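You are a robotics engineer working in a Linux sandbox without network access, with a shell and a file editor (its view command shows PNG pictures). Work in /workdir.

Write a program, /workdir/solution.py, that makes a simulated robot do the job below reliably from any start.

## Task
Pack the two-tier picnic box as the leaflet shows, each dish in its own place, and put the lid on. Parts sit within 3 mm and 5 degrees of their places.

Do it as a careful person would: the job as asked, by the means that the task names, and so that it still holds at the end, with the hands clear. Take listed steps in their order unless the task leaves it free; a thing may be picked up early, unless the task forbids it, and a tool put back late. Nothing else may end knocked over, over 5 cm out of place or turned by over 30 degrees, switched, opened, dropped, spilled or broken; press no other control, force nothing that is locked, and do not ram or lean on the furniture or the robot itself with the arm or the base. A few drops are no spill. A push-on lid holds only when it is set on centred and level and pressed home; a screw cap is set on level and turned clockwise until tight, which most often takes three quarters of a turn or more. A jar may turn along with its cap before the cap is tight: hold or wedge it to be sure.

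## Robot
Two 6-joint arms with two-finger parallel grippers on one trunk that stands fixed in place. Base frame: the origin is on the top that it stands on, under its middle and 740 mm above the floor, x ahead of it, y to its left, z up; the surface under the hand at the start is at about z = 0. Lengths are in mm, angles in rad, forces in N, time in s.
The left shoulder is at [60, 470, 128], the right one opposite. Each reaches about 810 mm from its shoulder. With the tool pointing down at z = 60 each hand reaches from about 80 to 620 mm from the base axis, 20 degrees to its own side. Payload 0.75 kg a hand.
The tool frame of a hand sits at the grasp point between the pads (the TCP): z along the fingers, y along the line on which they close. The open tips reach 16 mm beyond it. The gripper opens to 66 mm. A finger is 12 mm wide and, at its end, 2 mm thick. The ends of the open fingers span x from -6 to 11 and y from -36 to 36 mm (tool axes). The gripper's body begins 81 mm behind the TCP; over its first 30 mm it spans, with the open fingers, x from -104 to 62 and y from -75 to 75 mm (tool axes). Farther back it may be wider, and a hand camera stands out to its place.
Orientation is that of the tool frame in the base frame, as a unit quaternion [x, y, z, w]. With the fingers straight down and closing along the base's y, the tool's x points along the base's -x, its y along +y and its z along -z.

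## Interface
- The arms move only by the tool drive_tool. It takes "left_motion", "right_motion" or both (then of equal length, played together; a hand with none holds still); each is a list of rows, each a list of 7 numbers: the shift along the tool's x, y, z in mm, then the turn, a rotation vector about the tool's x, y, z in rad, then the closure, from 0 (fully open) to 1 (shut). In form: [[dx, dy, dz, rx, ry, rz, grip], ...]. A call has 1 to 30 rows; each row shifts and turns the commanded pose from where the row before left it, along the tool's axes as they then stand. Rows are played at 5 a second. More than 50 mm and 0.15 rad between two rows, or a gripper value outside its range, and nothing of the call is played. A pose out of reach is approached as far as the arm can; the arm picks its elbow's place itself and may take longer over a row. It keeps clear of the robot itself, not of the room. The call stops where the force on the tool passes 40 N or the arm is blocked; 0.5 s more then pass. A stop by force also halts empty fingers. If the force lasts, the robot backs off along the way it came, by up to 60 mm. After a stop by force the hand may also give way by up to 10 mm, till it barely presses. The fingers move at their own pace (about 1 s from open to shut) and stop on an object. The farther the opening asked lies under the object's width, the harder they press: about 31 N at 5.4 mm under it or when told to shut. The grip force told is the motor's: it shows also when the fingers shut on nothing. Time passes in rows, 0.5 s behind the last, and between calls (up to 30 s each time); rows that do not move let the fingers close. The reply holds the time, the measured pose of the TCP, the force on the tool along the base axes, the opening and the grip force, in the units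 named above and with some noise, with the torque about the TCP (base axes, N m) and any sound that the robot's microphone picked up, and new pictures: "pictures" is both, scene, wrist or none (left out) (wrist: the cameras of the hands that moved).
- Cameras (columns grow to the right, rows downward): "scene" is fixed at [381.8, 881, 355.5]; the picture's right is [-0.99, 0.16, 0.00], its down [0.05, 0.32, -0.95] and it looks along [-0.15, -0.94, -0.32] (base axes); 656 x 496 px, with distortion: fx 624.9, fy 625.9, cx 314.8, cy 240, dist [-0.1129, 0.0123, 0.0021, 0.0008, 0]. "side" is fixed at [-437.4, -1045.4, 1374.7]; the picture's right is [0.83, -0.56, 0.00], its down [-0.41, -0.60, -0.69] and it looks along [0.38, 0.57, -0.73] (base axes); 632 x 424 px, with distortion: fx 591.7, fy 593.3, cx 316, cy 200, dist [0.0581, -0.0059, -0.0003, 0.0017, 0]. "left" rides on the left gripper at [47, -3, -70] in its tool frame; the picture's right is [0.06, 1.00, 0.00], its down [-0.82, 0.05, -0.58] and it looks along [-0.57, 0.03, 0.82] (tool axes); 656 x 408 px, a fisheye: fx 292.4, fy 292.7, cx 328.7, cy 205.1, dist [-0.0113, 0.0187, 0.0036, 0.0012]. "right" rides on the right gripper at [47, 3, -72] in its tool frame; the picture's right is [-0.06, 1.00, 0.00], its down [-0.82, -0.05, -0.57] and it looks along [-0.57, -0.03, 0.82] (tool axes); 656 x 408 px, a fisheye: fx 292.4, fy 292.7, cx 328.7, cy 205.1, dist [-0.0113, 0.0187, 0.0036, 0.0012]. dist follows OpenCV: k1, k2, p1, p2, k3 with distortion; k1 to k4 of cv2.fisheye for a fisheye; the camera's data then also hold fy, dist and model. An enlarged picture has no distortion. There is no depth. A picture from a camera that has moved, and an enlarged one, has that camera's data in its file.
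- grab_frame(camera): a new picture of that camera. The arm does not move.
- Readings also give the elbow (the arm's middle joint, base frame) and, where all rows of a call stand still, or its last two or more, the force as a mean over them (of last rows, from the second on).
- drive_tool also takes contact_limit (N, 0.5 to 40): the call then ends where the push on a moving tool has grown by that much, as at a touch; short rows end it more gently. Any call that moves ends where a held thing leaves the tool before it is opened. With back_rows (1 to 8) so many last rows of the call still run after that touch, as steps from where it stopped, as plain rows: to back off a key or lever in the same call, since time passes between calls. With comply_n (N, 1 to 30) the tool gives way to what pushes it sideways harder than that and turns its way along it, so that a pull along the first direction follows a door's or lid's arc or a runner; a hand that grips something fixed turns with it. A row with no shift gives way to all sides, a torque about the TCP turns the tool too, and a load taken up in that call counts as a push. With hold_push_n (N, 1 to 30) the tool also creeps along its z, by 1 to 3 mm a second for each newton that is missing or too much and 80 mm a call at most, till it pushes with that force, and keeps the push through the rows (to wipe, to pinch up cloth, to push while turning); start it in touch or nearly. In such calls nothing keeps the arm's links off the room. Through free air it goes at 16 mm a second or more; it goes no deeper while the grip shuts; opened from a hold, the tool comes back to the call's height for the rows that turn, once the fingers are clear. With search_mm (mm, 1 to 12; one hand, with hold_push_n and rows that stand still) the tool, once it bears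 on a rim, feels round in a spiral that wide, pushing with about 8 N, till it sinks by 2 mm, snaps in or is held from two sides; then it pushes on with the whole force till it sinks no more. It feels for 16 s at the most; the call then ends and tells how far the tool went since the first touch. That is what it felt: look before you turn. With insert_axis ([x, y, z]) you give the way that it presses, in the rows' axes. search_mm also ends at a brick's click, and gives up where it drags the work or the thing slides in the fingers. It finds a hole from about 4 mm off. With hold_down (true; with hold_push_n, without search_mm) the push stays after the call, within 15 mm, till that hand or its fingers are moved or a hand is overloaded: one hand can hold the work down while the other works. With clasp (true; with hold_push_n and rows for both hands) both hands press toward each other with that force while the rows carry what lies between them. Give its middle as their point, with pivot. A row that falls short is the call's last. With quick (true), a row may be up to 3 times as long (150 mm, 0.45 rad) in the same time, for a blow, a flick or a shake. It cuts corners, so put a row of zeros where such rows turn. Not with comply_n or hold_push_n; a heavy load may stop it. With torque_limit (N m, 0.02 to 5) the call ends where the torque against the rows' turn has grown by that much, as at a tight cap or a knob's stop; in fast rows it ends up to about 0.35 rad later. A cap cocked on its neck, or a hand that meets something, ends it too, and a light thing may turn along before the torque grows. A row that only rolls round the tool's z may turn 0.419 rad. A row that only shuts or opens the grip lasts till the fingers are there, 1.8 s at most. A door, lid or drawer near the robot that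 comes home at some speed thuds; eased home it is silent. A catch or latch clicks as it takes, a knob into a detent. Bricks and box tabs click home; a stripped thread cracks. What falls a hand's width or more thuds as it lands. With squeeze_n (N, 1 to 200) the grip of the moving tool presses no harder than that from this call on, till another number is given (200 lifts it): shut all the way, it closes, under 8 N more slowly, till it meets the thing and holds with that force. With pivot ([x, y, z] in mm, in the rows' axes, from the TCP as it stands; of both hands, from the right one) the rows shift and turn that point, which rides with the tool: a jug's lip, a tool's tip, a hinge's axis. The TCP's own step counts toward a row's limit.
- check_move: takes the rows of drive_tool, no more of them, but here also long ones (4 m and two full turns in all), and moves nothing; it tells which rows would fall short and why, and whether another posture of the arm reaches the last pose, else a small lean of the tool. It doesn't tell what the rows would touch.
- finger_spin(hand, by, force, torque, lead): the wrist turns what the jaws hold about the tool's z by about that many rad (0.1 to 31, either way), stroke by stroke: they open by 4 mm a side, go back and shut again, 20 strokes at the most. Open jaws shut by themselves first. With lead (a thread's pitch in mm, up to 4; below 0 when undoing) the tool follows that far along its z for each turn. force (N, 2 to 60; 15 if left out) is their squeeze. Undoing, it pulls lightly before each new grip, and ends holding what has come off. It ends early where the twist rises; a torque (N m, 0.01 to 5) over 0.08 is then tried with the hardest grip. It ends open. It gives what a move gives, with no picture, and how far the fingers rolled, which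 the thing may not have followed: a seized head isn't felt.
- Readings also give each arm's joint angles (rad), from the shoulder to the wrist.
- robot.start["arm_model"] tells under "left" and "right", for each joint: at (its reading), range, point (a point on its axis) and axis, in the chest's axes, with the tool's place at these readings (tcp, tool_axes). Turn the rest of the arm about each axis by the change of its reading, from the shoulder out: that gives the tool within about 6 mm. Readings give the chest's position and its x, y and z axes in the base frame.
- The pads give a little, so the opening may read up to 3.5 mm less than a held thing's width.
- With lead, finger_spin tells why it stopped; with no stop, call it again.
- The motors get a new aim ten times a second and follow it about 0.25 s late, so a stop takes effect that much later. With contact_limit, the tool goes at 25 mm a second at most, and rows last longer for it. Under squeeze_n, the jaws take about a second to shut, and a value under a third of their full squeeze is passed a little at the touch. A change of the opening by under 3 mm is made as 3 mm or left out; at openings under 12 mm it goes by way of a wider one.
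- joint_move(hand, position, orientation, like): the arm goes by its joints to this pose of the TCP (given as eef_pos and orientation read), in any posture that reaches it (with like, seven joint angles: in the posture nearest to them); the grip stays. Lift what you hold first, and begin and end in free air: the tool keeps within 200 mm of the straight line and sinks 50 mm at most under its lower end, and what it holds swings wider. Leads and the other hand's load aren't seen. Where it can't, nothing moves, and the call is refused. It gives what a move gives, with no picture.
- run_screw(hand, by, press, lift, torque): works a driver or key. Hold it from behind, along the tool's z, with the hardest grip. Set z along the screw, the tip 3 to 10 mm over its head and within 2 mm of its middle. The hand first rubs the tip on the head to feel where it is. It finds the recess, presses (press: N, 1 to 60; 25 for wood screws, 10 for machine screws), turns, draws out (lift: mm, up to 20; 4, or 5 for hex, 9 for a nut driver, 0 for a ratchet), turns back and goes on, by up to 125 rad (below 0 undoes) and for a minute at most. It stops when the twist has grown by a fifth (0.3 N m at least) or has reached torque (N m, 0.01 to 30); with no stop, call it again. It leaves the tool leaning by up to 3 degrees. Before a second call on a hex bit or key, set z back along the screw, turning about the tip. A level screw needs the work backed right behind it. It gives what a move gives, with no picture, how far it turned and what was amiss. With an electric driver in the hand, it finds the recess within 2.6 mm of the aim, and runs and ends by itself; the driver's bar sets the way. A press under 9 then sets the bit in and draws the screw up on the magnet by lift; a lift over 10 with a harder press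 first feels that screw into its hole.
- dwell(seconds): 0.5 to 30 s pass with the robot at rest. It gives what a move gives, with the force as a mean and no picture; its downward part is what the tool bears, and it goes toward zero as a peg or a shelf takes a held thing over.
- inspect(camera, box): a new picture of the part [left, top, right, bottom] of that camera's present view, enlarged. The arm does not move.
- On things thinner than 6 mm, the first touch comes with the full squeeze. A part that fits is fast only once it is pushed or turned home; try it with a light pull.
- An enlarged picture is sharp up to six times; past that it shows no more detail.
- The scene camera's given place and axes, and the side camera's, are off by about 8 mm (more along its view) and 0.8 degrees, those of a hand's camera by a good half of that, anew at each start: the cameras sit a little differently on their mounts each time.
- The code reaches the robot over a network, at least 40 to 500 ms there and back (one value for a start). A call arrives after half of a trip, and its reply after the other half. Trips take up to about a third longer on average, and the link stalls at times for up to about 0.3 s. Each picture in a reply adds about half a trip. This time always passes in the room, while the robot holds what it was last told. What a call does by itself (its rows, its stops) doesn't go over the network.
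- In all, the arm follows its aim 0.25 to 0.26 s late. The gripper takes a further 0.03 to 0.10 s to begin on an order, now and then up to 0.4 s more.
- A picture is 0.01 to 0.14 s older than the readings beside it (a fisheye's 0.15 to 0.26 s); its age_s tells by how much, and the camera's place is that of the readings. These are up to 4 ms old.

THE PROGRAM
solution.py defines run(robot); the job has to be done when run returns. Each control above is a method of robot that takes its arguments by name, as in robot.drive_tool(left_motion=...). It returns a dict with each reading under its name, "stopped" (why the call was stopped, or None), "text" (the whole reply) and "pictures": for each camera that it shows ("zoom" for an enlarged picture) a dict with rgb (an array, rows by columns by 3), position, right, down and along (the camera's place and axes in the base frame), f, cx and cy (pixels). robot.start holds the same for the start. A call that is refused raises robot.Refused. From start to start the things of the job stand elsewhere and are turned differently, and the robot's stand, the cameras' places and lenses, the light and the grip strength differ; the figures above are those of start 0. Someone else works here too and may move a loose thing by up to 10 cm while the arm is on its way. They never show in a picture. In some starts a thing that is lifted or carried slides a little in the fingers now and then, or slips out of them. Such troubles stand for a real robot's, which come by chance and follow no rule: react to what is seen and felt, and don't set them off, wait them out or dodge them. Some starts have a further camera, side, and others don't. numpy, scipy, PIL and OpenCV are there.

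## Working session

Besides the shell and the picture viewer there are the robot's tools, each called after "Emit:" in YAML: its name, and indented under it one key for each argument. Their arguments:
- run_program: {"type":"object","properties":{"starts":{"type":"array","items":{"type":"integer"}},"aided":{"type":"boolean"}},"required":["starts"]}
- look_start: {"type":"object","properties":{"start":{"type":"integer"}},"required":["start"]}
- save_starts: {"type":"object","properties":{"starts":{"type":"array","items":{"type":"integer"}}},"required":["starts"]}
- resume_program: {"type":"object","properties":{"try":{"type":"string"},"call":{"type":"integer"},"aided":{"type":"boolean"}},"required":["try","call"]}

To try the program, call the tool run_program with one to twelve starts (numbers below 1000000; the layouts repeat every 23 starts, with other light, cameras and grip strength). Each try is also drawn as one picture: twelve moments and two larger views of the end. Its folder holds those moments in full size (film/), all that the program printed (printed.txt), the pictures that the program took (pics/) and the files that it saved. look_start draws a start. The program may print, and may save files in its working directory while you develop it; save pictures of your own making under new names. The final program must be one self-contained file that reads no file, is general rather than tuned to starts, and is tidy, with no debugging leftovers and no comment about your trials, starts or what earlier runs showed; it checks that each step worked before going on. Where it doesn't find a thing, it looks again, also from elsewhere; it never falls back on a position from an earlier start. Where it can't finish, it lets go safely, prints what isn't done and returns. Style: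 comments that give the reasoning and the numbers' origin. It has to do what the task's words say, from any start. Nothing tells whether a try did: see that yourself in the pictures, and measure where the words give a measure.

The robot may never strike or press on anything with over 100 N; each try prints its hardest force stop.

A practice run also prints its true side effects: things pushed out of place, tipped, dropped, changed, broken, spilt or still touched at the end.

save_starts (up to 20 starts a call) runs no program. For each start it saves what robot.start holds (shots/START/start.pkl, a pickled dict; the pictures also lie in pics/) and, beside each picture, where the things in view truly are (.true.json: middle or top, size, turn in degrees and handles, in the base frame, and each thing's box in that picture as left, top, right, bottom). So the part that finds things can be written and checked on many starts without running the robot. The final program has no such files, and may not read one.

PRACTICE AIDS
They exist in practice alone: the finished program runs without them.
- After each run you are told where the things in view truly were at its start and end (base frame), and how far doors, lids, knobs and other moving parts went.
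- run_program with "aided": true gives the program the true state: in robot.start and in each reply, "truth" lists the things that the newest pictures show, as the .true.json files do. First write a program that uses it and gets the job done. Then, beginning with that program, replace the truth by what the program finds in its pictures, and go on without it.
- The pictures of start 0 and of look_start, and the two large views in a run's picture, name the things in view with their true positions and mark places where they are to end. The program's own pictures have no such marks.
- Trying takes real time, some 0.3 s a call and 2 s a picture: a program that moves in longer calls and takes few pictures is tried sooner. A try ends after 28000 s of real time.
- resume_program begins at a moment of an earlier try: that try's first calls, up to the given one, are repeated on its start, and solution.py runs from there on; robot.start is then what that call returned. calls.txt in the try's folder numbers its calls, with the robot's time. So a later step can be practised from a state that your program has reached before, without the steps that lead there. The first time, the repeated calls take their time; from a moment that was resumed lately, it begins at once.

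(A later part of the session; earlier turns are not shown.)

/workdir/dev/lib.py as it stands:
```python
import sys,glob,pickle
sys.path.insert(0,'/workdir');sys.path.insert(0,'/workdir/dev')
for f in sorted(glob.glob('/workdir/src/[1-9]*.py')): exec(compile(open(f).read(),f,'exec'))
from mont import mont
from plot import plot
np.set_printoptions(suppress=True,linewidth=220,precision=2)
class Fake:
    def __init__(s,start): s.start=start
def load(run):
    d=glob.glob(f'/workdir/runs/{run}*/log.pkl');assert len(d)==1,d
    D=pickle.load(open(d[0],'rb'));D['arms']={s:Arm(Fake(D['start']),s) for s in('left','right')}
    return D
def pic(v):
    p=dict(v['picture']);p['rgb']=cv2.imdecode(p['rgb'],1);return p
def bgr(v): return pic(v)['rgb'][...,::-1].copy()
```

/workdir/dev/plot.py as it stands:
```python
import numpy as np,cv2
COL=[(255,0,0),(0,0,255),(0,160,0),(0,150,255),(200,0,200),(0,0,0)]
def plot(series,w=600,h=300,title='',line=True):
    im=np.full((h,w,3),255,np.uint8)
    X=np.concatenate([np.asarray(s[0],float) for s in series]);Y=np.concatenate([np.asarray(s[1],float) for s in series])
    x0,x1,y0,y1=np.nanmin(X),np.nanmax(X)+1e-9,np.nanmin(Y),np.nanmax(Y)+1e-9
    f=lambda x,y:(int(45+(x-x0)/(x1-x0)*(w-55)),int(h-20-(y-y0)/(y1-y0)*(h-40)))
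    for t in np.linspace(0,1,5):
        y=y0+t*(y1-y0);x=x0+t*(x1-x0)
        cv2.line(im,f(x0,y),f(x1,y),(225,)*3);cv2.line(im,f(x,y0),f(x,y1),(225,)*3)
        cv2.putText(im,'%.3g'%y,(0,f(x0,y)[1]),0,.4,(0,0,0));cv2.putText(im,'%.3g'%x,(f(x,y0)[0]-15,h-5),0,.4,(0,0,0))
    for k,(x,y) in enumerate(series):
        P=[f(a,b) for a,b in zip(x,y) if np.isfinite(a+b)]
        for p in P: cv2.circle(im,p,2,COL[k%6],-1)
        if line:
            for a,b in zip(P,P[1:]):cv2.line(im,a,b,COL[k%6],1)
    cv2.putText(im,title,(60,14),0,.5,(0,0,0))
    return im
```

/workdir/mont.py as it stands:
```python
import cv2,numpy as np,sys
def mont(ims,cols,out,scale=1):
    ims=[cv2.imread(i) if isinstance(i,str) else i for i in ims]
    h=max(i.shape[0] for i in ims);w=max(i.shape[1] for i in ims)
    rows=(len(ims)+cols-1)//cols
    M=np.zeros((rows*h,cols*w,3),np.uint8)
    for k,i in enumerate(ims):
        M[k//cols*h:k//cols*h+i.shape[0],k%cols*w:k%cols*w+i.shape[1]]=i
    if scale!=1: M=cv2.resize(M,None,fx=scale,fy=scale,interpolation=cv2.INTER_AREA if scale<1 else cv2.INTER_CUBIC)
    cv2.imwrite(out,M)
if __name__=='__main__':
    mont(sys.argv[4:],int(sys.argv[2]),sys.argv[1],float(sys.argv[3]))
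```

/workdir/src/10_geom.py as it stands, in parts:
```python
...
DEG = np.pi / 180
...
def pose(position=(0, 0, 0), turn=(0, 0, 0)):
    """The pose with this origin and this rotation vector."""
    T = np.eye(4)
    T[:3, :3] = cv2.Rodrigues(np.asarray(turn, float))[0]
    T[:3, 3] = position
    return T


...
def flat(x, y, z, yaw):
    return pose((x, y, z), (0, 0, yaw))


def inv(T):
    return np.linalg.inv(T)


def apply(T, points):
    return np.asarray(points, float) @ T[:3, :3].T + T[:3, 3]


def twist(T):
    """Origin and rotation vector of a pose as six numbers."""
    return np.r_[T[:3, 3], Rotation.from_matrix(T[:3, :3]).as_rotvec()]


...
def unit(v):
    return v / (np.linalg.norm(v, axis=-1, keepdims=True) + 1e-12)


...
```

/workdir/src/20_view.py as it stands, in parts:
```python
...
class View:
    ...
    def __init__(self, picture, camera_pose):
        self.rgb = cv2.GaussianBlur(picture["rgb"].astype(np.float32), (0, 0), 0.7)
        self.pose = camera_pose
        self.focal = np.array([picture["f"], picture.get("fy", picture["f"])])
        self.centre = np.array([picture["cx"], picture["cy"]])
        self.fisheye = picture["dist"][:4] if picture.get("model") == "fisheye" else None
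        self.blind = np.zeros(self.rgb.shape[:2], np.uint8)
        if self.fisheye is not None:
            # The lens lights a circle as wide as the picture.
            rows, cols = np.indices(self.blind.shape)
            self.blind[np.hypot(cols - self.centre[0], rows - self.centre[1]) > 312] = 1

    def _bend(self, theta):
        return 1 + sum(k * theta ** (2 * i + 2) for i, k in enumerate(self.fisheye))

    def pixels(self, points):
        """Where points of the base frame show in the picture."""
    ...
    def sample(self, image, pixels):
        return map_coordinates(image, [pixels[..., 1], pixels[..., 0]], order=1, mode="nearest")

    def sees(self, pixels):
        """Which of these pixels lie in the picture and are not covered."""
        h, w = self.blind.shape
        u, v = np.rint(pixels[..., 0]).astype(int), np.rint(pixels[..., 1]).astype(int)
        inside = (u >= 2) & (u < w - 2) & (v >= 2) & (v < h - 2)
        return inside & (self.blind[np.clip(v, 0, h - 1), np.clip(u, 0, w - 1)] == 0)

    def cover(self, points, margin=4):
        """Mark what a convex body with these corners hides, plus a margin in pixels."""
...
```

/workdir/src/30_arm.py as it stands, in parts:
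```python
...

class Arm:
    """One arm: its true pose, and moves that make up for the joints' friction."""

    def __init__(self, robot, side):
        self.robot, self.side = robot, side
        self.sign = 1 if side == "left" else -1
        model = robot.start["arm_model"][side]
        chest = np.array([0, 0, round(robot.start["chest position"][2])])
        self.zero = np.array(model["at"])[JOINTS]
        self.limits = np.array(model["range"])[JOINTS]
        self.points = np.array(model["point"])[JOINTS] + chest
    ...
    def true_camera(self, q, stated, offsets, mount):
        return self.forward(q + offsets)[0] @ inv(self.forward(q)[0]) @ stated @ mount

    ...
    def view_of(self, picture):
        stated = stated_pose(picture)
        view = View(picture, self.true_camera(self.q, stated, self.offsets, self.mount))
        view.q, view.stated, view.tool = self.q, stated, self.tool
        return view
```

View /workdir/v/a.png

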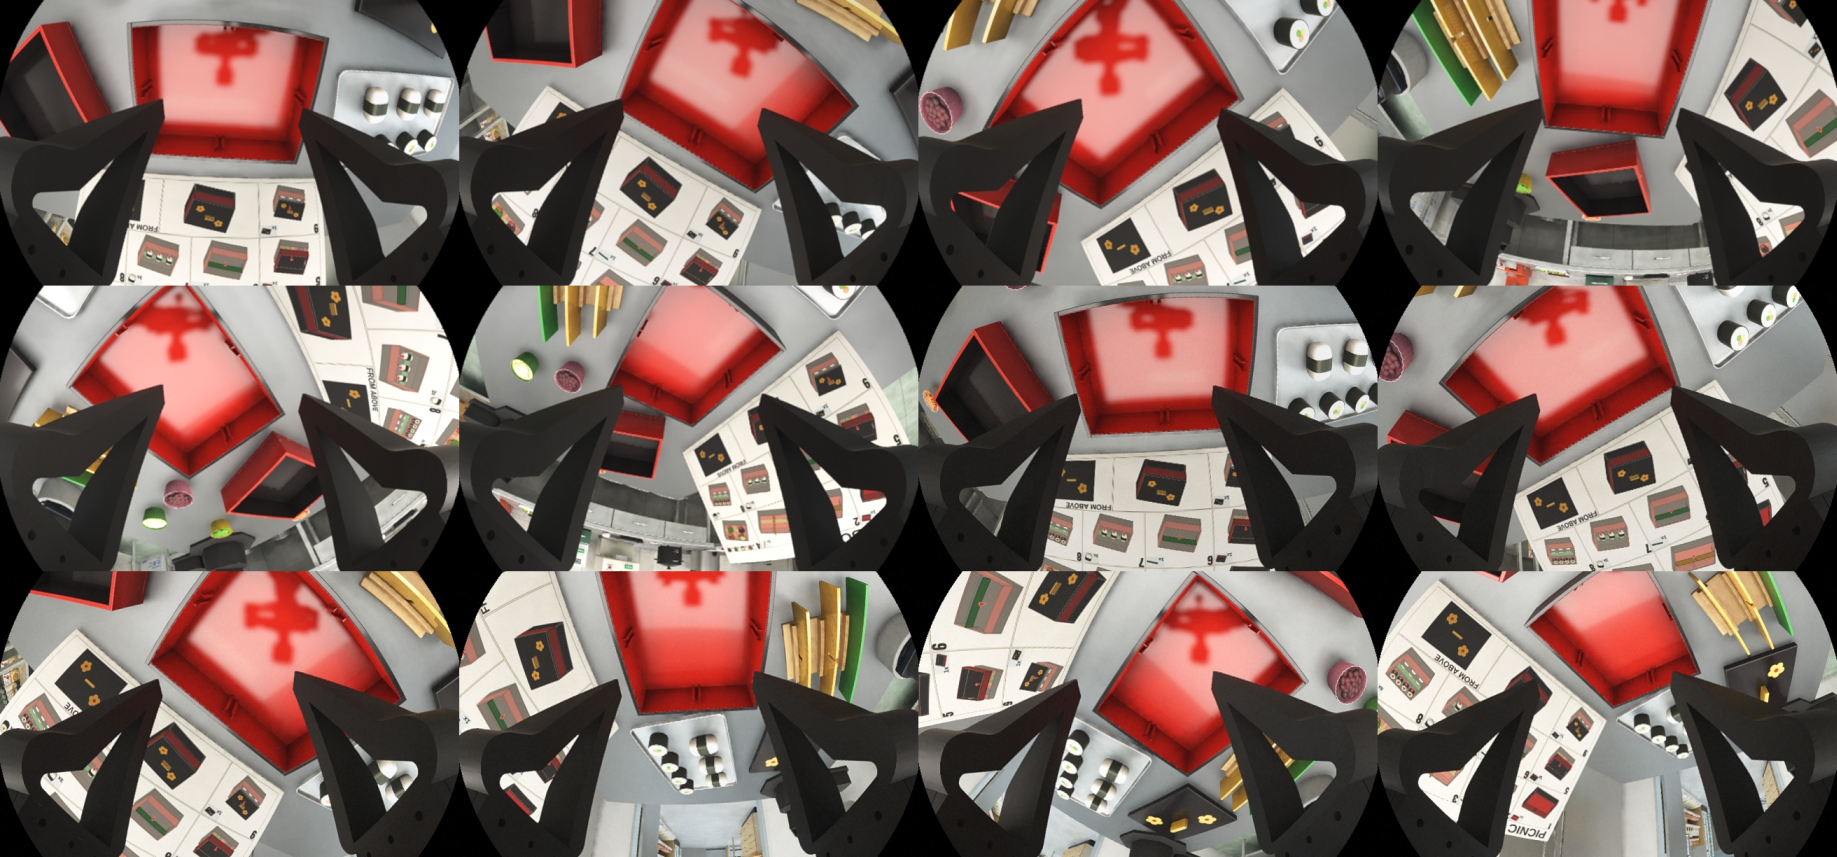

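View /workdir/v/b.png

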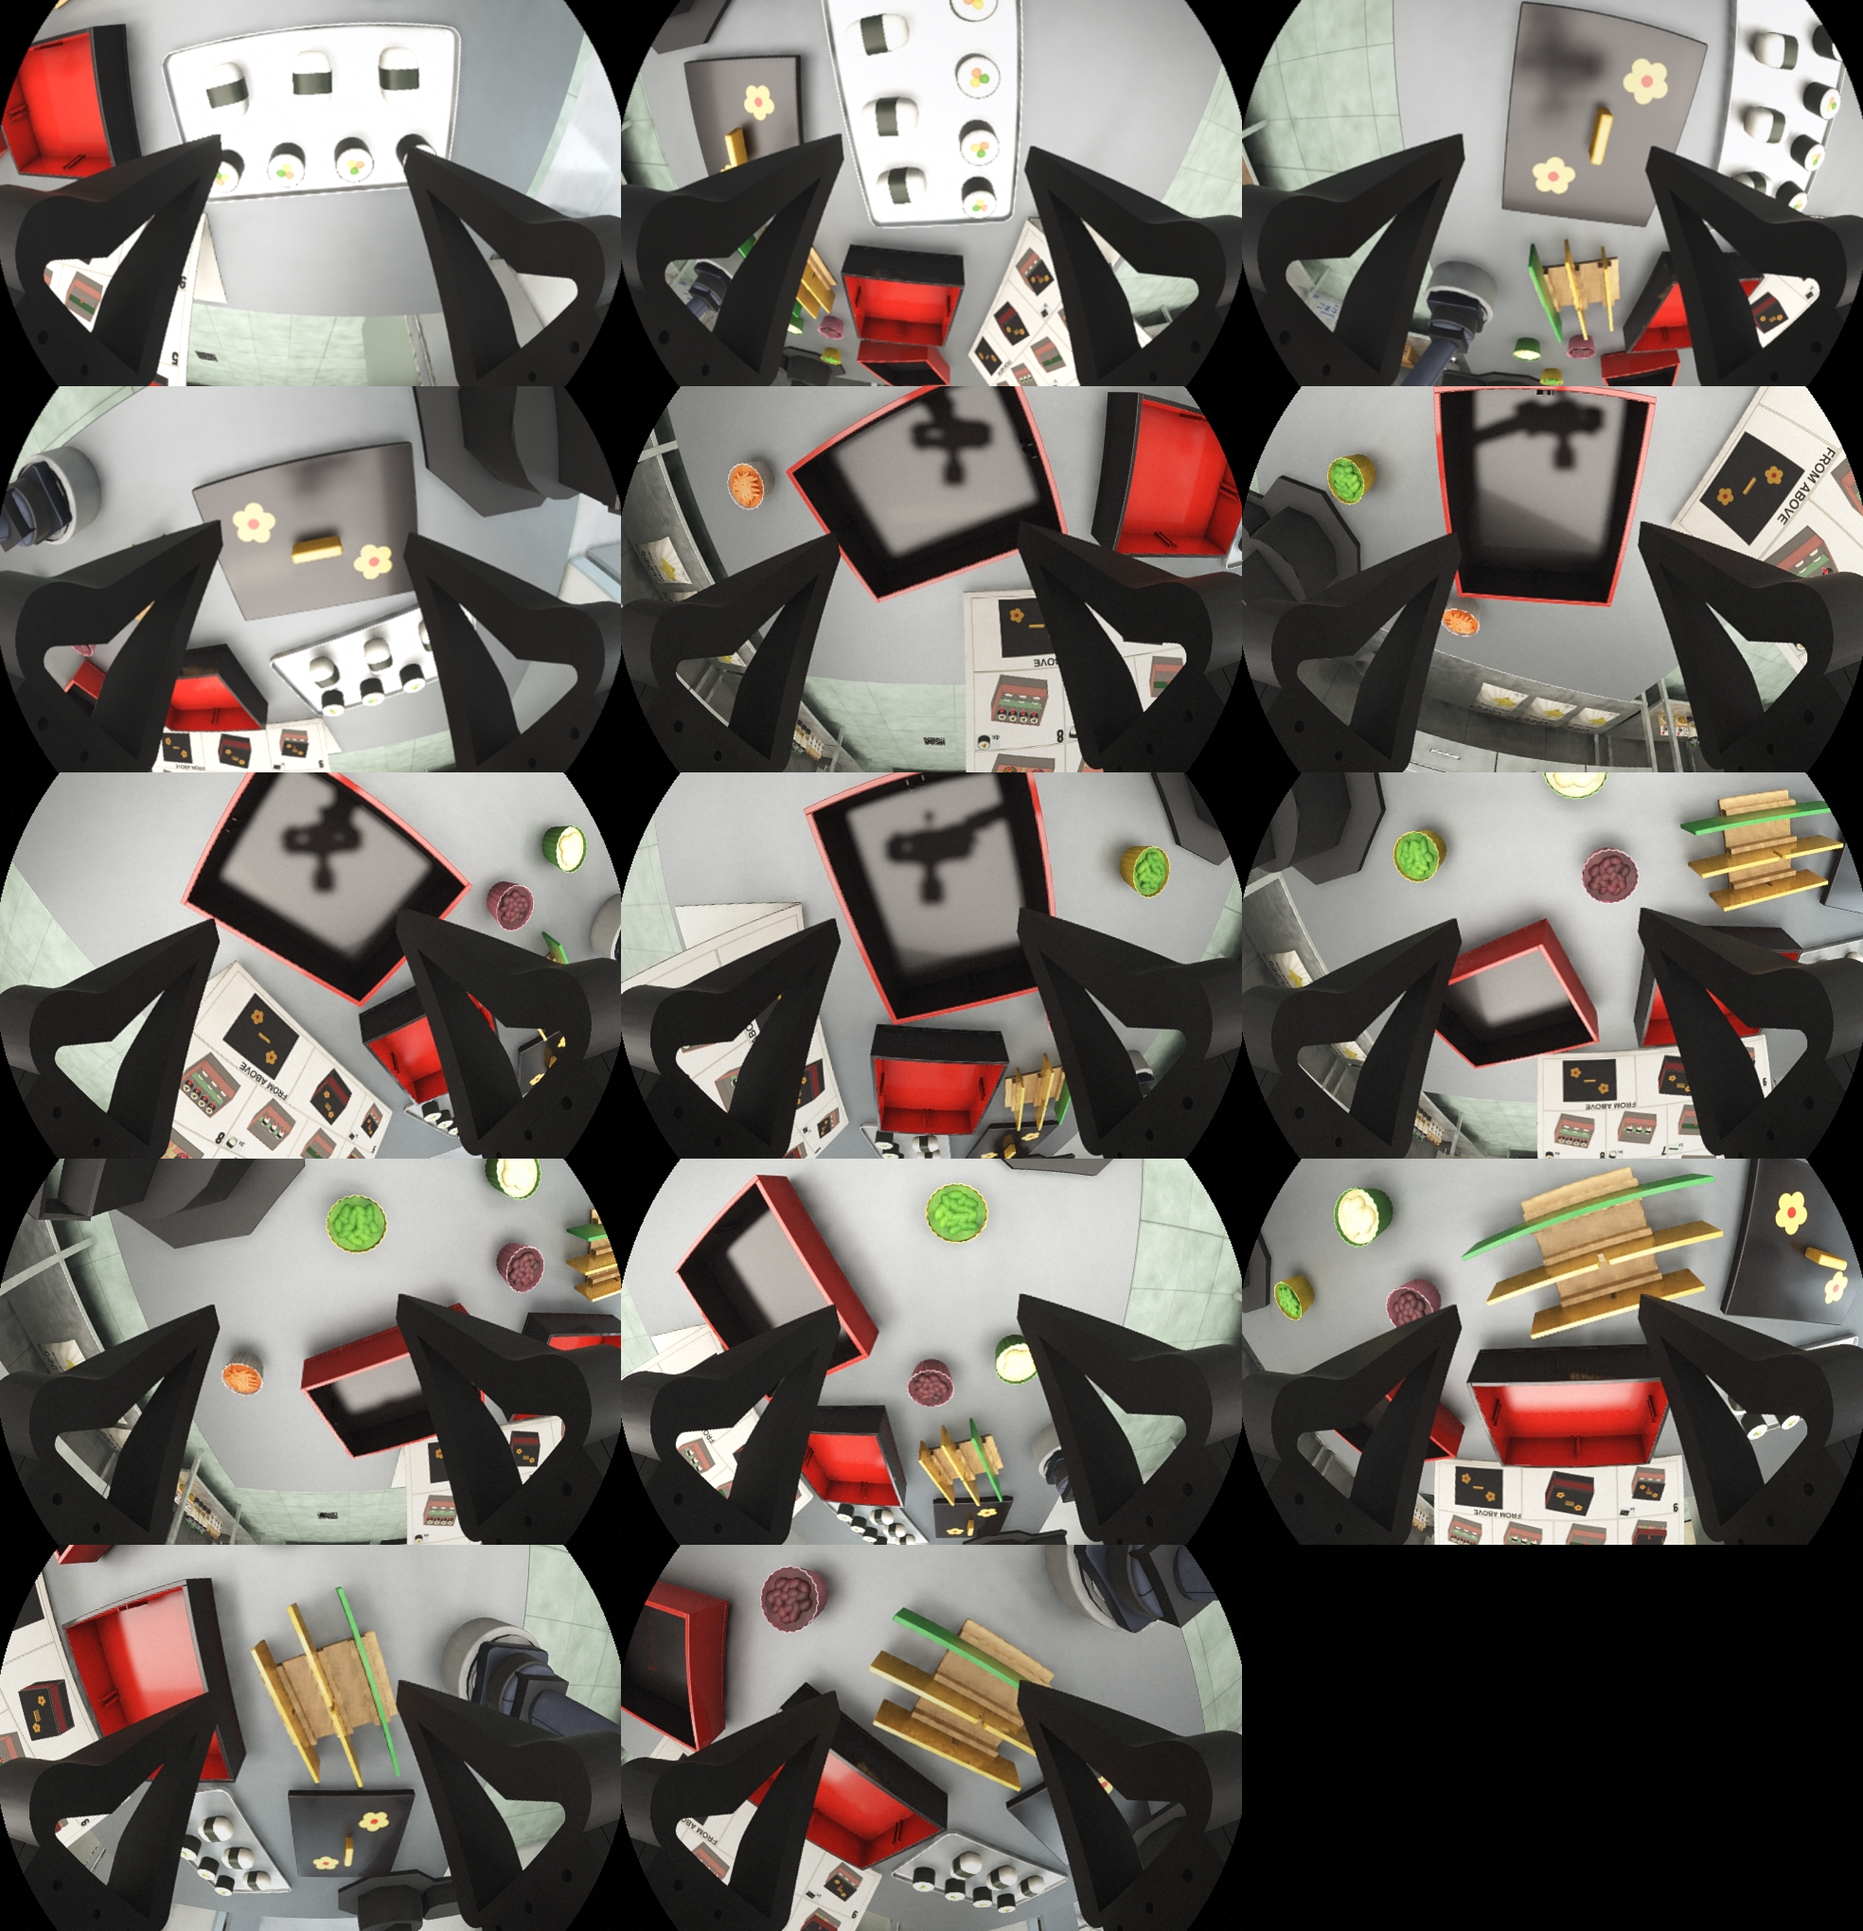

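```bash
cd /workdir && ls runs/008_start3/pics runs/004_start2/pics | head -70; python3 -c "
import cv2
from mont import mont
fs=['runs/008_start3/pics/%s_zoom.png'%k for k in ['004','005','009','010']]
ims=[cv2.rotate(cv2.imread(f),cv2.ROTATE_180) for f in fs];print([i.shape for i in ims])
mont(ims,2,'v/a.png',1)
"
```

```text
runs/004_start2/pics:
000_left.json
000_left.png
000_right.json
000_right.png
000_scene.json
000_scene.png
000_side.json
000_side.png
001_left.json
001_left.png
001_right.json
001_right.png
001_scene.json
001_scene.png
002_side.json
002_side.png
003_zoom.json
003_zoom.png
004_zoom.json
004_zoom.png
005_zoom.json
005_zoom.png
006_zoom.json
006_zoom.png
007_zoom.json
007_zoom.png
008_zoom.json
008_zoom.png
009_zoom.json
009_zoom.png
010_zoom.json
010_zoom.png
011_zoom.json
011_zoom.png
012_zoom.json
012_zoom.png
013_zoom.json
013_zoom.png

runs/008_start3/pics:
000_left.json
000_left.png
000_right.json
000_right.png
000_scene.json
000_scene.png
000_side.json
000_side.png
003_right.json
003_right.png
004_zoom.json
004_zoom.png
005_zoom.json
005_zoom.png
008_right.json
008_right.png
009_zoom.json
009_zoom.png
010_zoom.json
010_zoom.png
013_right.json
013_right.png
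015_right.json
015_right.png
017_right.json
017_right.png
020_right.json
020_right.png
022_right.json
[(656, 656, 3), (656, 656, 3), (656, 656, 3), (656, 656, 3)]
```

View /workdir/v/a.png

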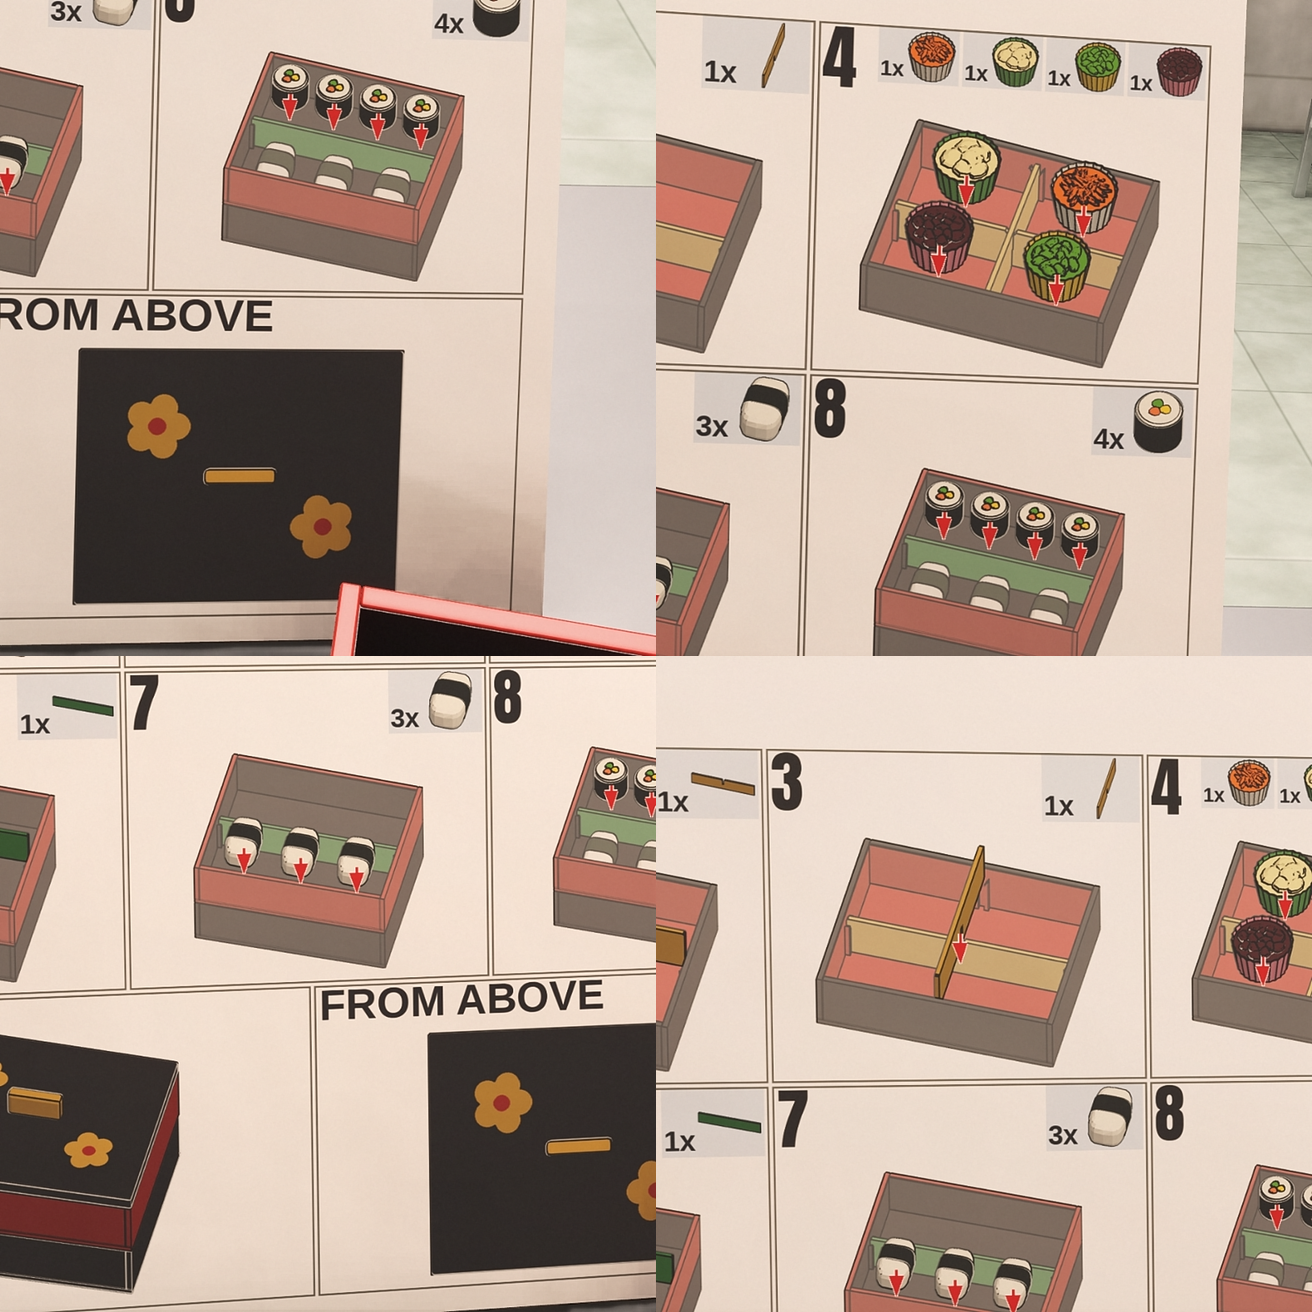

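```bash
cd /workdir && cat > src/40_fit.py <<'E'

# ---------------------------------------------------------------------------
# Fitting a thing's edges to pictures
# ---------------------------------------------------------------------------

class Edges:
    """Points on a thing's edges, in its own frame.

    along is each edge's direction, and upward points across it to the side on
    which the cue (a function of the colours) is the higher, by at least step.
    """

    def __init__(self, points, along, upward, cue, step):
        self.points = np.array(points, float).reshape(-1, 3)
        self.along = np.broadcast_to(along, self.points.shape)
        self.upward = np.broadcast_to(upward, self.points.shape)
        self.cue, self.step = cue, step

    def find(self, view, T, reach):
        """Seek the edges within reach pixels of where they would show with the thing at T.

        Returns the pixels found, the edges' normals in the picture, and for each
        point whether it is in view and whether an edge was found for it.
        """
        expected = view.pixels(apply(T, self.points))
        tangent = unit(view.pixels(apply(T, self.points + 0.1 * self.along)) - expected)
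        normal = tangent[:, ::-1] * (1, -1)
        uphill = view.pixels(apply(T, self.points + 0.1 * self.upward)) - expected
        normal *= np.sign(np.sum(uphill * normal, 1))[:, None]
        offsets = np.arange(-reach - 1.5, reach + 1.51, 0.5)
        across = expected[:, None] + offsets[None, :, None] * normal[:, None]
        profile = view.sample(view.cue(self.cue), across)
        rise = profile[:, 4:] - profile[:, :-4]
        offsets = offsets[2:-2]
        # Of two edges that are alike, the nearer is the likelier.
        best = np.argmax((rise * (1 - 0.4 * (offsets / reach) ** 2))[:, 1:-1], 1) + 1
        each = np.arange(len(best))
        for _ in range(2):
            best = np.clip(best + np.argmax(rise[each[:, None], best[:, None] + (-1, 0, 1)], 1) - 1,
                           1, len(offsets) - 2)
        before, peak, after = (rise[each, best + k] for k in (-1, 0, 1))
        vertex = 0.5 * (before - after) / np.minimum(before - 2 * peak + after, -1e-6)
        found = expected + (offsets[best] + 0.5 * np.clip(vertex, -1, 1))[:, None] * normal
        in_view = view.sees(expected)
        return found, normal, in_view, in_view & view.sees(found) & (peak > self.step)


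def rectangle(length, width, z, cue, step, inward=1):
    """A level rectangle with points 4 mm apart, which leave out its corners."""
    points, along, upward = [], [], []
    for axis, size, other in ((0, length, width), (1, width, length)):
        for side in (-1, 1):
            for place in np.arange(-size / 2 + 3, size / 2 - 2.9, 4):
                points.append(np.eye(3)[axis] * place + np.eye(3)[1 - axis] * side * other / 2 + (0, 0, z))
                along.append(np.eye(3)[axis])
                upward.append(-np.eye(3)[1 - axis] * side * inward)
    return Edges(points, along, upward, cue, step)


def circle(radius, z, cue, step, inward=1, centre=(0, 0), count=48):
    angle = np.linspace(0, 2 * np.pi, count, endpoint=False)
    out = np.stack([np.cos(angle), np.sin(angle), 0 * angle], 1)
    return Edges(out * radius + (*centre, z), np.cross((0, 0, 1), out), -out * inward, cue, step)


@dataclass
class Fit:
    pose: np.ndarray
    count: int          # edge points that agree with the pose
    share: float        # of those in view
    spread: np.ndarray  # how far the pose may be off, along and about the thing's axes


ON_A_LEVEL = (20, 20, 0.001, 1e-6, 1e-6, 0.3)
ANYHOW = (20, 20, 20, 0.3, 0.3, 0.3)


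def fit(views, model, guess, doubt, reaches=(12, 8, 5, 3, 2.5), agree=1.0):
    """Refine a thing's pose until its edges lie on those in the pictures.

    model(eye) lists the edges as seen from a point of the thing's frame; doubt
    is how far the guess may be off, along and about the thing's own axes.
    """
    T, doubt = guess, np.array(doubt, float)
    nudges = [pose(d[:3], d[3:]) for d in np.diag([0.01] * 3 + [1e-4] * 3)]
    for reach in reaches:
        sets = [(view, edges.points, *edges.find(view, T, reach))
                for view in views for edges in model(apply(inv(T), view.pose[:3, 3]))]
        in_view, usable = (np.concatenate([s[k] for s in sets]) for k in (4, 5))

        def misses(T):
            return np.concatenate([np.sum((found - view.pixels(apply(T, points))) * normal, 1)
                                   for view, points, found, normal, _, _ in sets])

        miss = misses(T)
        slopes = np.stack([miss - misses(T @ nudge) for nudge in nudges], 1) / ([0.01] * 3 + [1e-4] * 3)
        so_far, step = twist(inv(guess) @ T), np.zeros(6)
        for scale in (reach, reach / 2, reach / 4, reach / 4):
            weight = usable / (1 + ((miss - slopes @ step) / scale) ** 2) ** 2
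            normal_matrix = slopes.T @ (slopes * weight[:, None]) + np.diag(doubt ** -2)
            step = np.linalg.solve(normal_matrix, slopes.T @ (weight * miss) - so_far / doubt ** 2)
        T = T @ pose(step[:3], step[3:])
    count = int(np.sum(usable & (np.abs(miss - slopes @ step) < agree)))
    return Fit(T, count, count / max(in_view.sum(), 1), np.sqrt(np.diag(np.linalg.inv(normal_matrix))))


def search(view, evidence, z, centre, half, yaws, template, step=2.0, count=1):
    """The best places for a shape on the level z, best first, as (score, pose).

    evidence is an image between -1 and 1, and template(u, v) the weight of the
    point (u, v) of the thing's frame. A score of 1 is a perfect match.
    """
    plan, x, y = view.plan(evidence, z, centre, half, step)
    plan = np.nan_to_num(plan).astype(np.float32)
    ticks = np.arange(-136, 137, step)
    a, b = np.meshgrid(ticks, ticks, indexing="ij")
    scores = []
    for yaw in yaws:
        kernel = template(a * np.cos(yaw) + b * np.sin(yaw), b * np.cos(yaw) - a * np.sin(yaw))
        kernel = kernel.astype(np.float32) / np.abs(kernel).sum()
        scores.append(cv2.filter2D(plan, -1, kernel, borderType=cv2.BORDER_CONSTANT))
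    score, turn = np.max(scores, 0), np.argmax(scores, 0)
    places = []
    for _ in range(count):
        i = np.unravel_index(score.argmax(), score.shape)
        places.append((float(score[i]), flat(x[i], y[i], 0, yaws[turn[i]])))
        score[np.hypot(x - x[i], y - y[i]) < 24] = -1
    return places
E
python3 - <<'E'
import re
p='/workdir/src/10_geom.py';s=open(p).read()
if 'dataclass' not in s: s='from dataclasses import dataclass\n\n'+s
open(p,'w').write(s)
p='/workdir/src/20_view.py';s=open(p).read()
s=s.replace('''    def _bend(self, theta):''','''    def cue(self, function):
        """An image computed from the picture's colours, kept for further use."""
        if function not in self.cues:
            self.cues[function] = function(*np.moveaxis(self.rgb, -1, 0))
        return self.cues[function]

    def _bend(self, theta):''').replace("        self.pose = camera_pose\n","        self.pose = camera_pose\n        self.cues = {}\n")
open(p,'w').write(s)
E
cat > dev/t2.py <<'E'
exec(open('dev/lib.py').read())
D=load('011_start4')
# finger silhouettes: min brightness variation over views
for side in('left','right'):
    ims=np.array([bgr(v) for v in D['views'] if v['side']==side])
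    m=ims.max(0);cv2.imwrite(f'v/f_{side}.png',m)
    v=[v for v in D['views'] if v['side']==side][0]
    print(side,twist(inv(v['tool'])@v['pose']))
mont(['v/f_left.png','v/f_right.png'],2,'v/a.png',1.4)
E
python3 dev/t2.py
```

```text
left [ 47.04  -1.89 -71.81  -0.49  -0.46   1.46]
right [ 47.98   2.75 -72.21  -0.47  -0.5    1.58]
```

View /workdir/v/a.png

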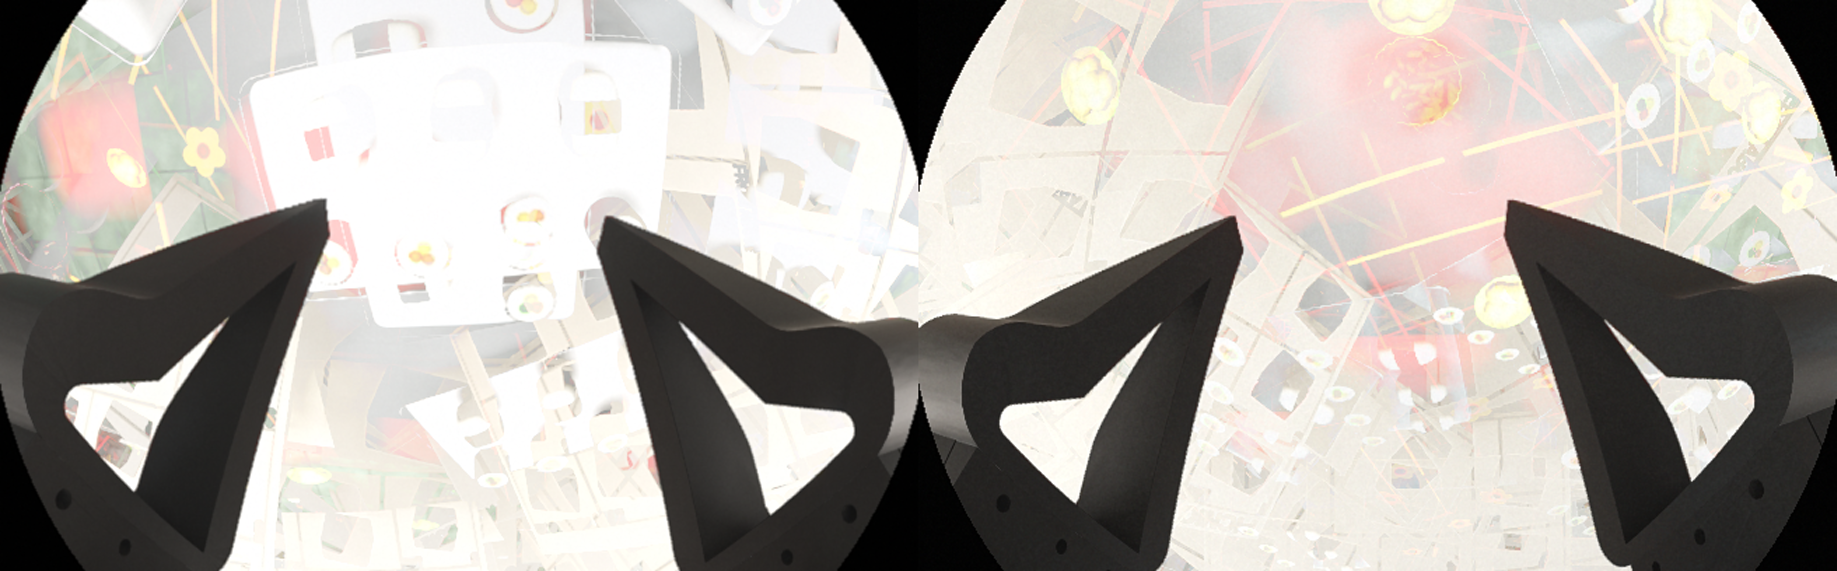

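```bash
cd /workdir && python3 - <<'E'
p='/workdir/src/40_fit.py';s=open(p).read()
s=s.replace("    spread: np.ndarray  # how far the pose may be off, along and about the thing's axes\n","    covariance: np.ndarray  # of the pose, along and about the thing's axes\n")
s=s.replace("np.sqrt(np.diag(np.linalg.inv(normal_matrix))))","inv(normal_matrix))")
open(p,'w').write(s)
p='/workdir/src/30_arm.py';s=open(p).read()
s=s.replace('''        view.q, view.stated, view.tool = self.q, stated, self.tool
''','''        view.q, view.stated, view.tool = self.q, stated, self.tool
        for finger in fingers(self.width):
            view.cover(apply(self.tool, finger), 7)
''').replace('''

class Arm:''','''
FINGER = np.array([(-6, 0, 16), (6, 0, 16), (-6, 2, 16), (6, 2, 16),
                   (-6, 0, -55), (20, 0, -58), (20, 36, -45), (-6, 36, -45)], float)


def fingers(opening):
    """The corners of both fingers in the tool's frame."""
    return [(FINGER + (0, opening / 2, 0)) * (1, side, 1) for side in (-1, 1)]


class Arm:''')
open(p,'w').write(s)
E
cat > src/50_things.py <<'E'

# ---------------------------------------------------------------------------
# The things
# ---------------------------------------------------------------------------

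INNER = (186.0, 146.0)
OUTER = (196.0, 156.0)
BLACK_HEIGHT = 52.0
RED_HEIGHT = 58.0


def redness(r, g, b):
    return r - (g + b) / 2


def black_tier_edges(eye):
    return [rectangle(*INNER, BLACK_HEIGHT, redness, 20)]


def red_tier_edges(eye):
    return [rectangle(*INNER, RED_HEIGHT, redness, 15, -1)]


def beyond(u, v, size):
    """How far a point lies outside a rectangle about the origin."""
    return np.maximum(np.abs(u) - size[0] / 2, np.abs(v) - size[1] / 2)


def search_black_tier(view, centre, half=160):
    def template(u, v):
        d = beyond(u, v, INNER)
        return np.where(d < 0, np.where(d > -20, 1, 0.3), np.where(d < 10, -2, 0))

    evidence = np.clip((view.cue(redness) - 25) / 10, -1, 1)
    return search(view, evidence, BLACK_HEIGHT, centre, half, np.arange(-120, -59, 3) * DEG, template)[0]
E
cat > dev/t3.py <<'E'
exec(open('dev/lib.py').read())
import time
D=load(sys.argv[1] if len(sys.argv)>1 else '011_start4');A=D['arms']
def mk(v):
    a=A[v['side']];a.q=v['q'];a.width=v['width'];return a.view_of(pic(v))
obs=[];ims=[]
for v in D['views']:
    if v['tag']!='cal':continue
    t=time.time();w=mk(v);sc,T=search_black_tier(w,(340,0))
    f=fit([w],black_tier_edges,T,ANYHOW,(25,16,10,6,4,3,2.5))
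    print(v['side'],round(sc,2),twist(f.pose)*[1,1,1,57.3,57.3,57.3],f.count,round(f.share,2),np.sqrt(np.diag(f.covariance))*[1,1,1,1e3,1e3,1e3],round(time.time()-t,2))
    obs.append((A[v['side']],w,f));im=bgr(v);im[w.blind>0]=im[w.blind>0]//2+(80,0,0);ims.append(im)
def calib(obs,floor=(0.1,0.1,0.1,3e-4,3e-4,3e-4)):
    arms=list(A.values())
    whit=[np.linalg.cholesky(inv(0.1*f.covariance+np.diag(floor)**2)).T for a,w,f in obs]
    seen=[inv(w.pose)@f.pose for a,w,f in obs]
    sd=np.tile([.02,.01,.01,.05,.05,.05,4,4,4,.008,.008,.008],2)
    def res(x):
        r=[x[:24]];p=(x[:24]*sd).reshape(2,12);T=flat(x[24],x[25],0,x[26])
        for (a,w,f),W,S in zip(obs,whit,seen):
            k=p[arms.index(a)]
            r.append(W@twist(inv(a.true_camera(w.q,w.stated,k[:6],pose(k[6:9],k[9:]))@S)@T))
        return np.concatenate(r)
    s=least_squares(res,np.r_[np.zeros(24),340,0,-np.pi/2],x_scale='jac')
    p=(s.x[:24]*sd).reshape(2,12)
    for a,k in zip(arms,p):a.offsets=k[:6];a.mount=pose(k[6:9],k[9:]);print(a.side,k*np.r_[[1e3]*6,1,1,1,[1e3]*3])
    print('sd',np.sqrt(np.diag(inv(s.jac.T@s.jac)))[:12]*sd[:12]*np.r_[[1e3]*6,1,1,1,[1e3]*3])
    print(s.x[24:]*[1,1,57.3],s.fun[24:].std());print(s.fun[24:].reshape(-1,6).T)
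    return flat(s.x[24],s.x[25],0,s.x[26])
T=calib(obs)
tr={t['name']:t for t in D['start']['truth']}
for v in D['views']:
    if v['tag']=='red':
        t=tr['red tier'];G=flat(*t['centre'][:2],0,t['yaw']*DEG);w=mk(v)
        f=fit([w],red_tier_edges,G,ANYHOW,(16,10,6,4,3,2.5))
        print(f.pose[:3,3]-G[:3,3],twist(inv(G)@f.pose)[3:]*1e3,f.count,f.share)
mont(ims[::3],2,'v/a.png',1)
E
python3 dev/t3.py
```

```text
left 0.56 [341.56  -6.6    4.99   0.88  -2.21 -91.25] 126 0.99 [0.16 0.18 0.21 3.52 5.5  1.97] 0.08
left 0.5 [341.11  -6.13   5.61   1.37  -2.3  -91.59] 115 1.0 [0.14 0.17 0.22 3.5  4.58 2.28] 0.08
left 0.48 [341.32  -5.16   4.41   0.68  -2.56 -91.89] 110 1.0 [ 0.18  0.44  0.65 13.55  3.98  2.22] 0.08
left 0.59 [345.71  -3.93   3.64   0.65  -2.2  -91.52] 95 0.98 [0.51 0.18 0.26 6.02 7.16 2.97] 0.08
left 0.62 [345.14  -4.08   3.95   0.86  -1.71 -91.61] 134 1.0 [0.17 0.22 0.31 4.91 3.89 1.69] 0.07
left 0.54 [344.2   -5.     7.08   1.08  -2.41 -91.69] 144 1.0 [0.35 0.41 0.55 7.64 4.04 2.3 ] 0.08
right 0.74 [328.07  14.4    1.17   1.46   3.72 -87.7 ] 129 0.98 [0.14 0.18 0.2  3.53 6.15 1.85] 0.08
right 0.69 [328.99  11.51   0.25   1.06   3.12 -88.34] 119 1.0 [0.14 0.18 0.21 3.4  4.59 2.55] 0.08
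right 0.59 [329.83   9.52   0.59   1.77   3.47 -87.85] 113 0.99 [ 0.2   0.5   0.74 14.89  3.8   2.31] 0.08
right 0.66 [336.48  13.88   6.18   3.     3.39 -88.87] 105 1.0 [0.49 0.19 0.27 6.29 6.63 2.75] 0.08
right 0.5 [335.15  12.4    5.69   2.11   3.38 -88.23] 139 1.0 [0.19 0.21 0.35 4.72 4.52 1.55] 0.08
right 0.55 [331.67  14.04   7.58   2.39   2.51 -88.87] 138 1.0 [0.33 0.4  0.55 7.9  3.94 2.37] 0.08
left [-2.1   1.59  1.12 21.74 23.52 22.92 -2.45  0.61  3.22  4.87  2.44  2.33]
right [ 17.02   3.59  -4.98 -54.01  44.57  46.23   1.81   1.19   2.27   3.06   3.23   3.02]
sd [0.54 1.02 1.34 0.52 1.   7.95 0.38 0.19 0.24 0.66 4.53 6.45]
[332.86  -2.44 -90.18] 1.5091680862147747
[[ 0.26  1.23 -1.56  0.55 -0.69  0.71 -0.85  0.82  0.76 -0.88  0.44 -0.84]
 [ 2.19 -0.32 -2.21  0.59 -1.25  1.13  0.67 -0.31 -2.94  0.42 -0.22  2.54]
 [-0.95 -4.2   2.85  1.14  2.57 -1.87  0.85  0.73  0.68  0.19 -0.69 -2.55]
 [ 1.66  0.46 -0.15  1.03  1.16  0.34 -0.71  0.53 -1.52 -0.91  1.19 -2.66]
 [-0.3  -0.61  3.03  0.94  1.65  0.45  0.81  0.5  -1.99 -1.36  0.3   0.9 ]
 [-1.92  0.1   2.21  2.44 -1.5   1.81 -2.6  -0.39 -2.09 -0.62  2.24  2.02]]
[-8.31 -2.64 -0.9 ] [-15.56   2.97  -0.91] 126 1.0
[-7.83 -2.64 -1.39] [0.56 0.93 0.5 ] 147 1.0
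[-8.22 -1.87 -1.19] [-4.7   9.67 -0.52] 128 1.0
[-8.25 -1.72 -1.22] [ 0.47  3.93 -2.72] 120 0.9917355371900827
```

```bash
cd /workdir && cat >> dev/t3.py <<'E'
ims=[]
for v in D['views']:
    if v['tag'] in('cups','tray','lid','rack','red'):
        w=mk(v);im=cv2.resize(bgr(v),None,fx=2,fy=2,interpolation=cv2.INTER_CUBIC)
        for t in D['start']['truth']:
            G=flat(*t['centre'][:2],0,t['yaw']*DEG);z=t['foot_top_z'][1]
            if 'lid' in t['name']: z=14
            e=circle(t['size'][0]/2,z,0,0) if t['size'][0]==t['size'][1] else rectangle(*t['size'][:2],z,0,0)
            for u in w.pixels(apply(G,e.points)):
                if abs(u).max()<1000: cv2.circle(im,tuple((u*2+.5).round().astype(int).tolist()),1,(255,0,0),-1)
        ims.append(im[:500,200:1112])
mont([ims[i] for i in(0,1,2,8,9,11)],2,'v/a.png',1)
print(D['start']['chest position'],D['start']['chest axes'])
E
python3 dev/t3.py | tail -1
```

```text
[-0.1, -0.3, 127.9] [[1.0, 0.0004, 0.0], [-0.0004, 1.0, 0.0], [0.0, 0.0, 1.0]]
```

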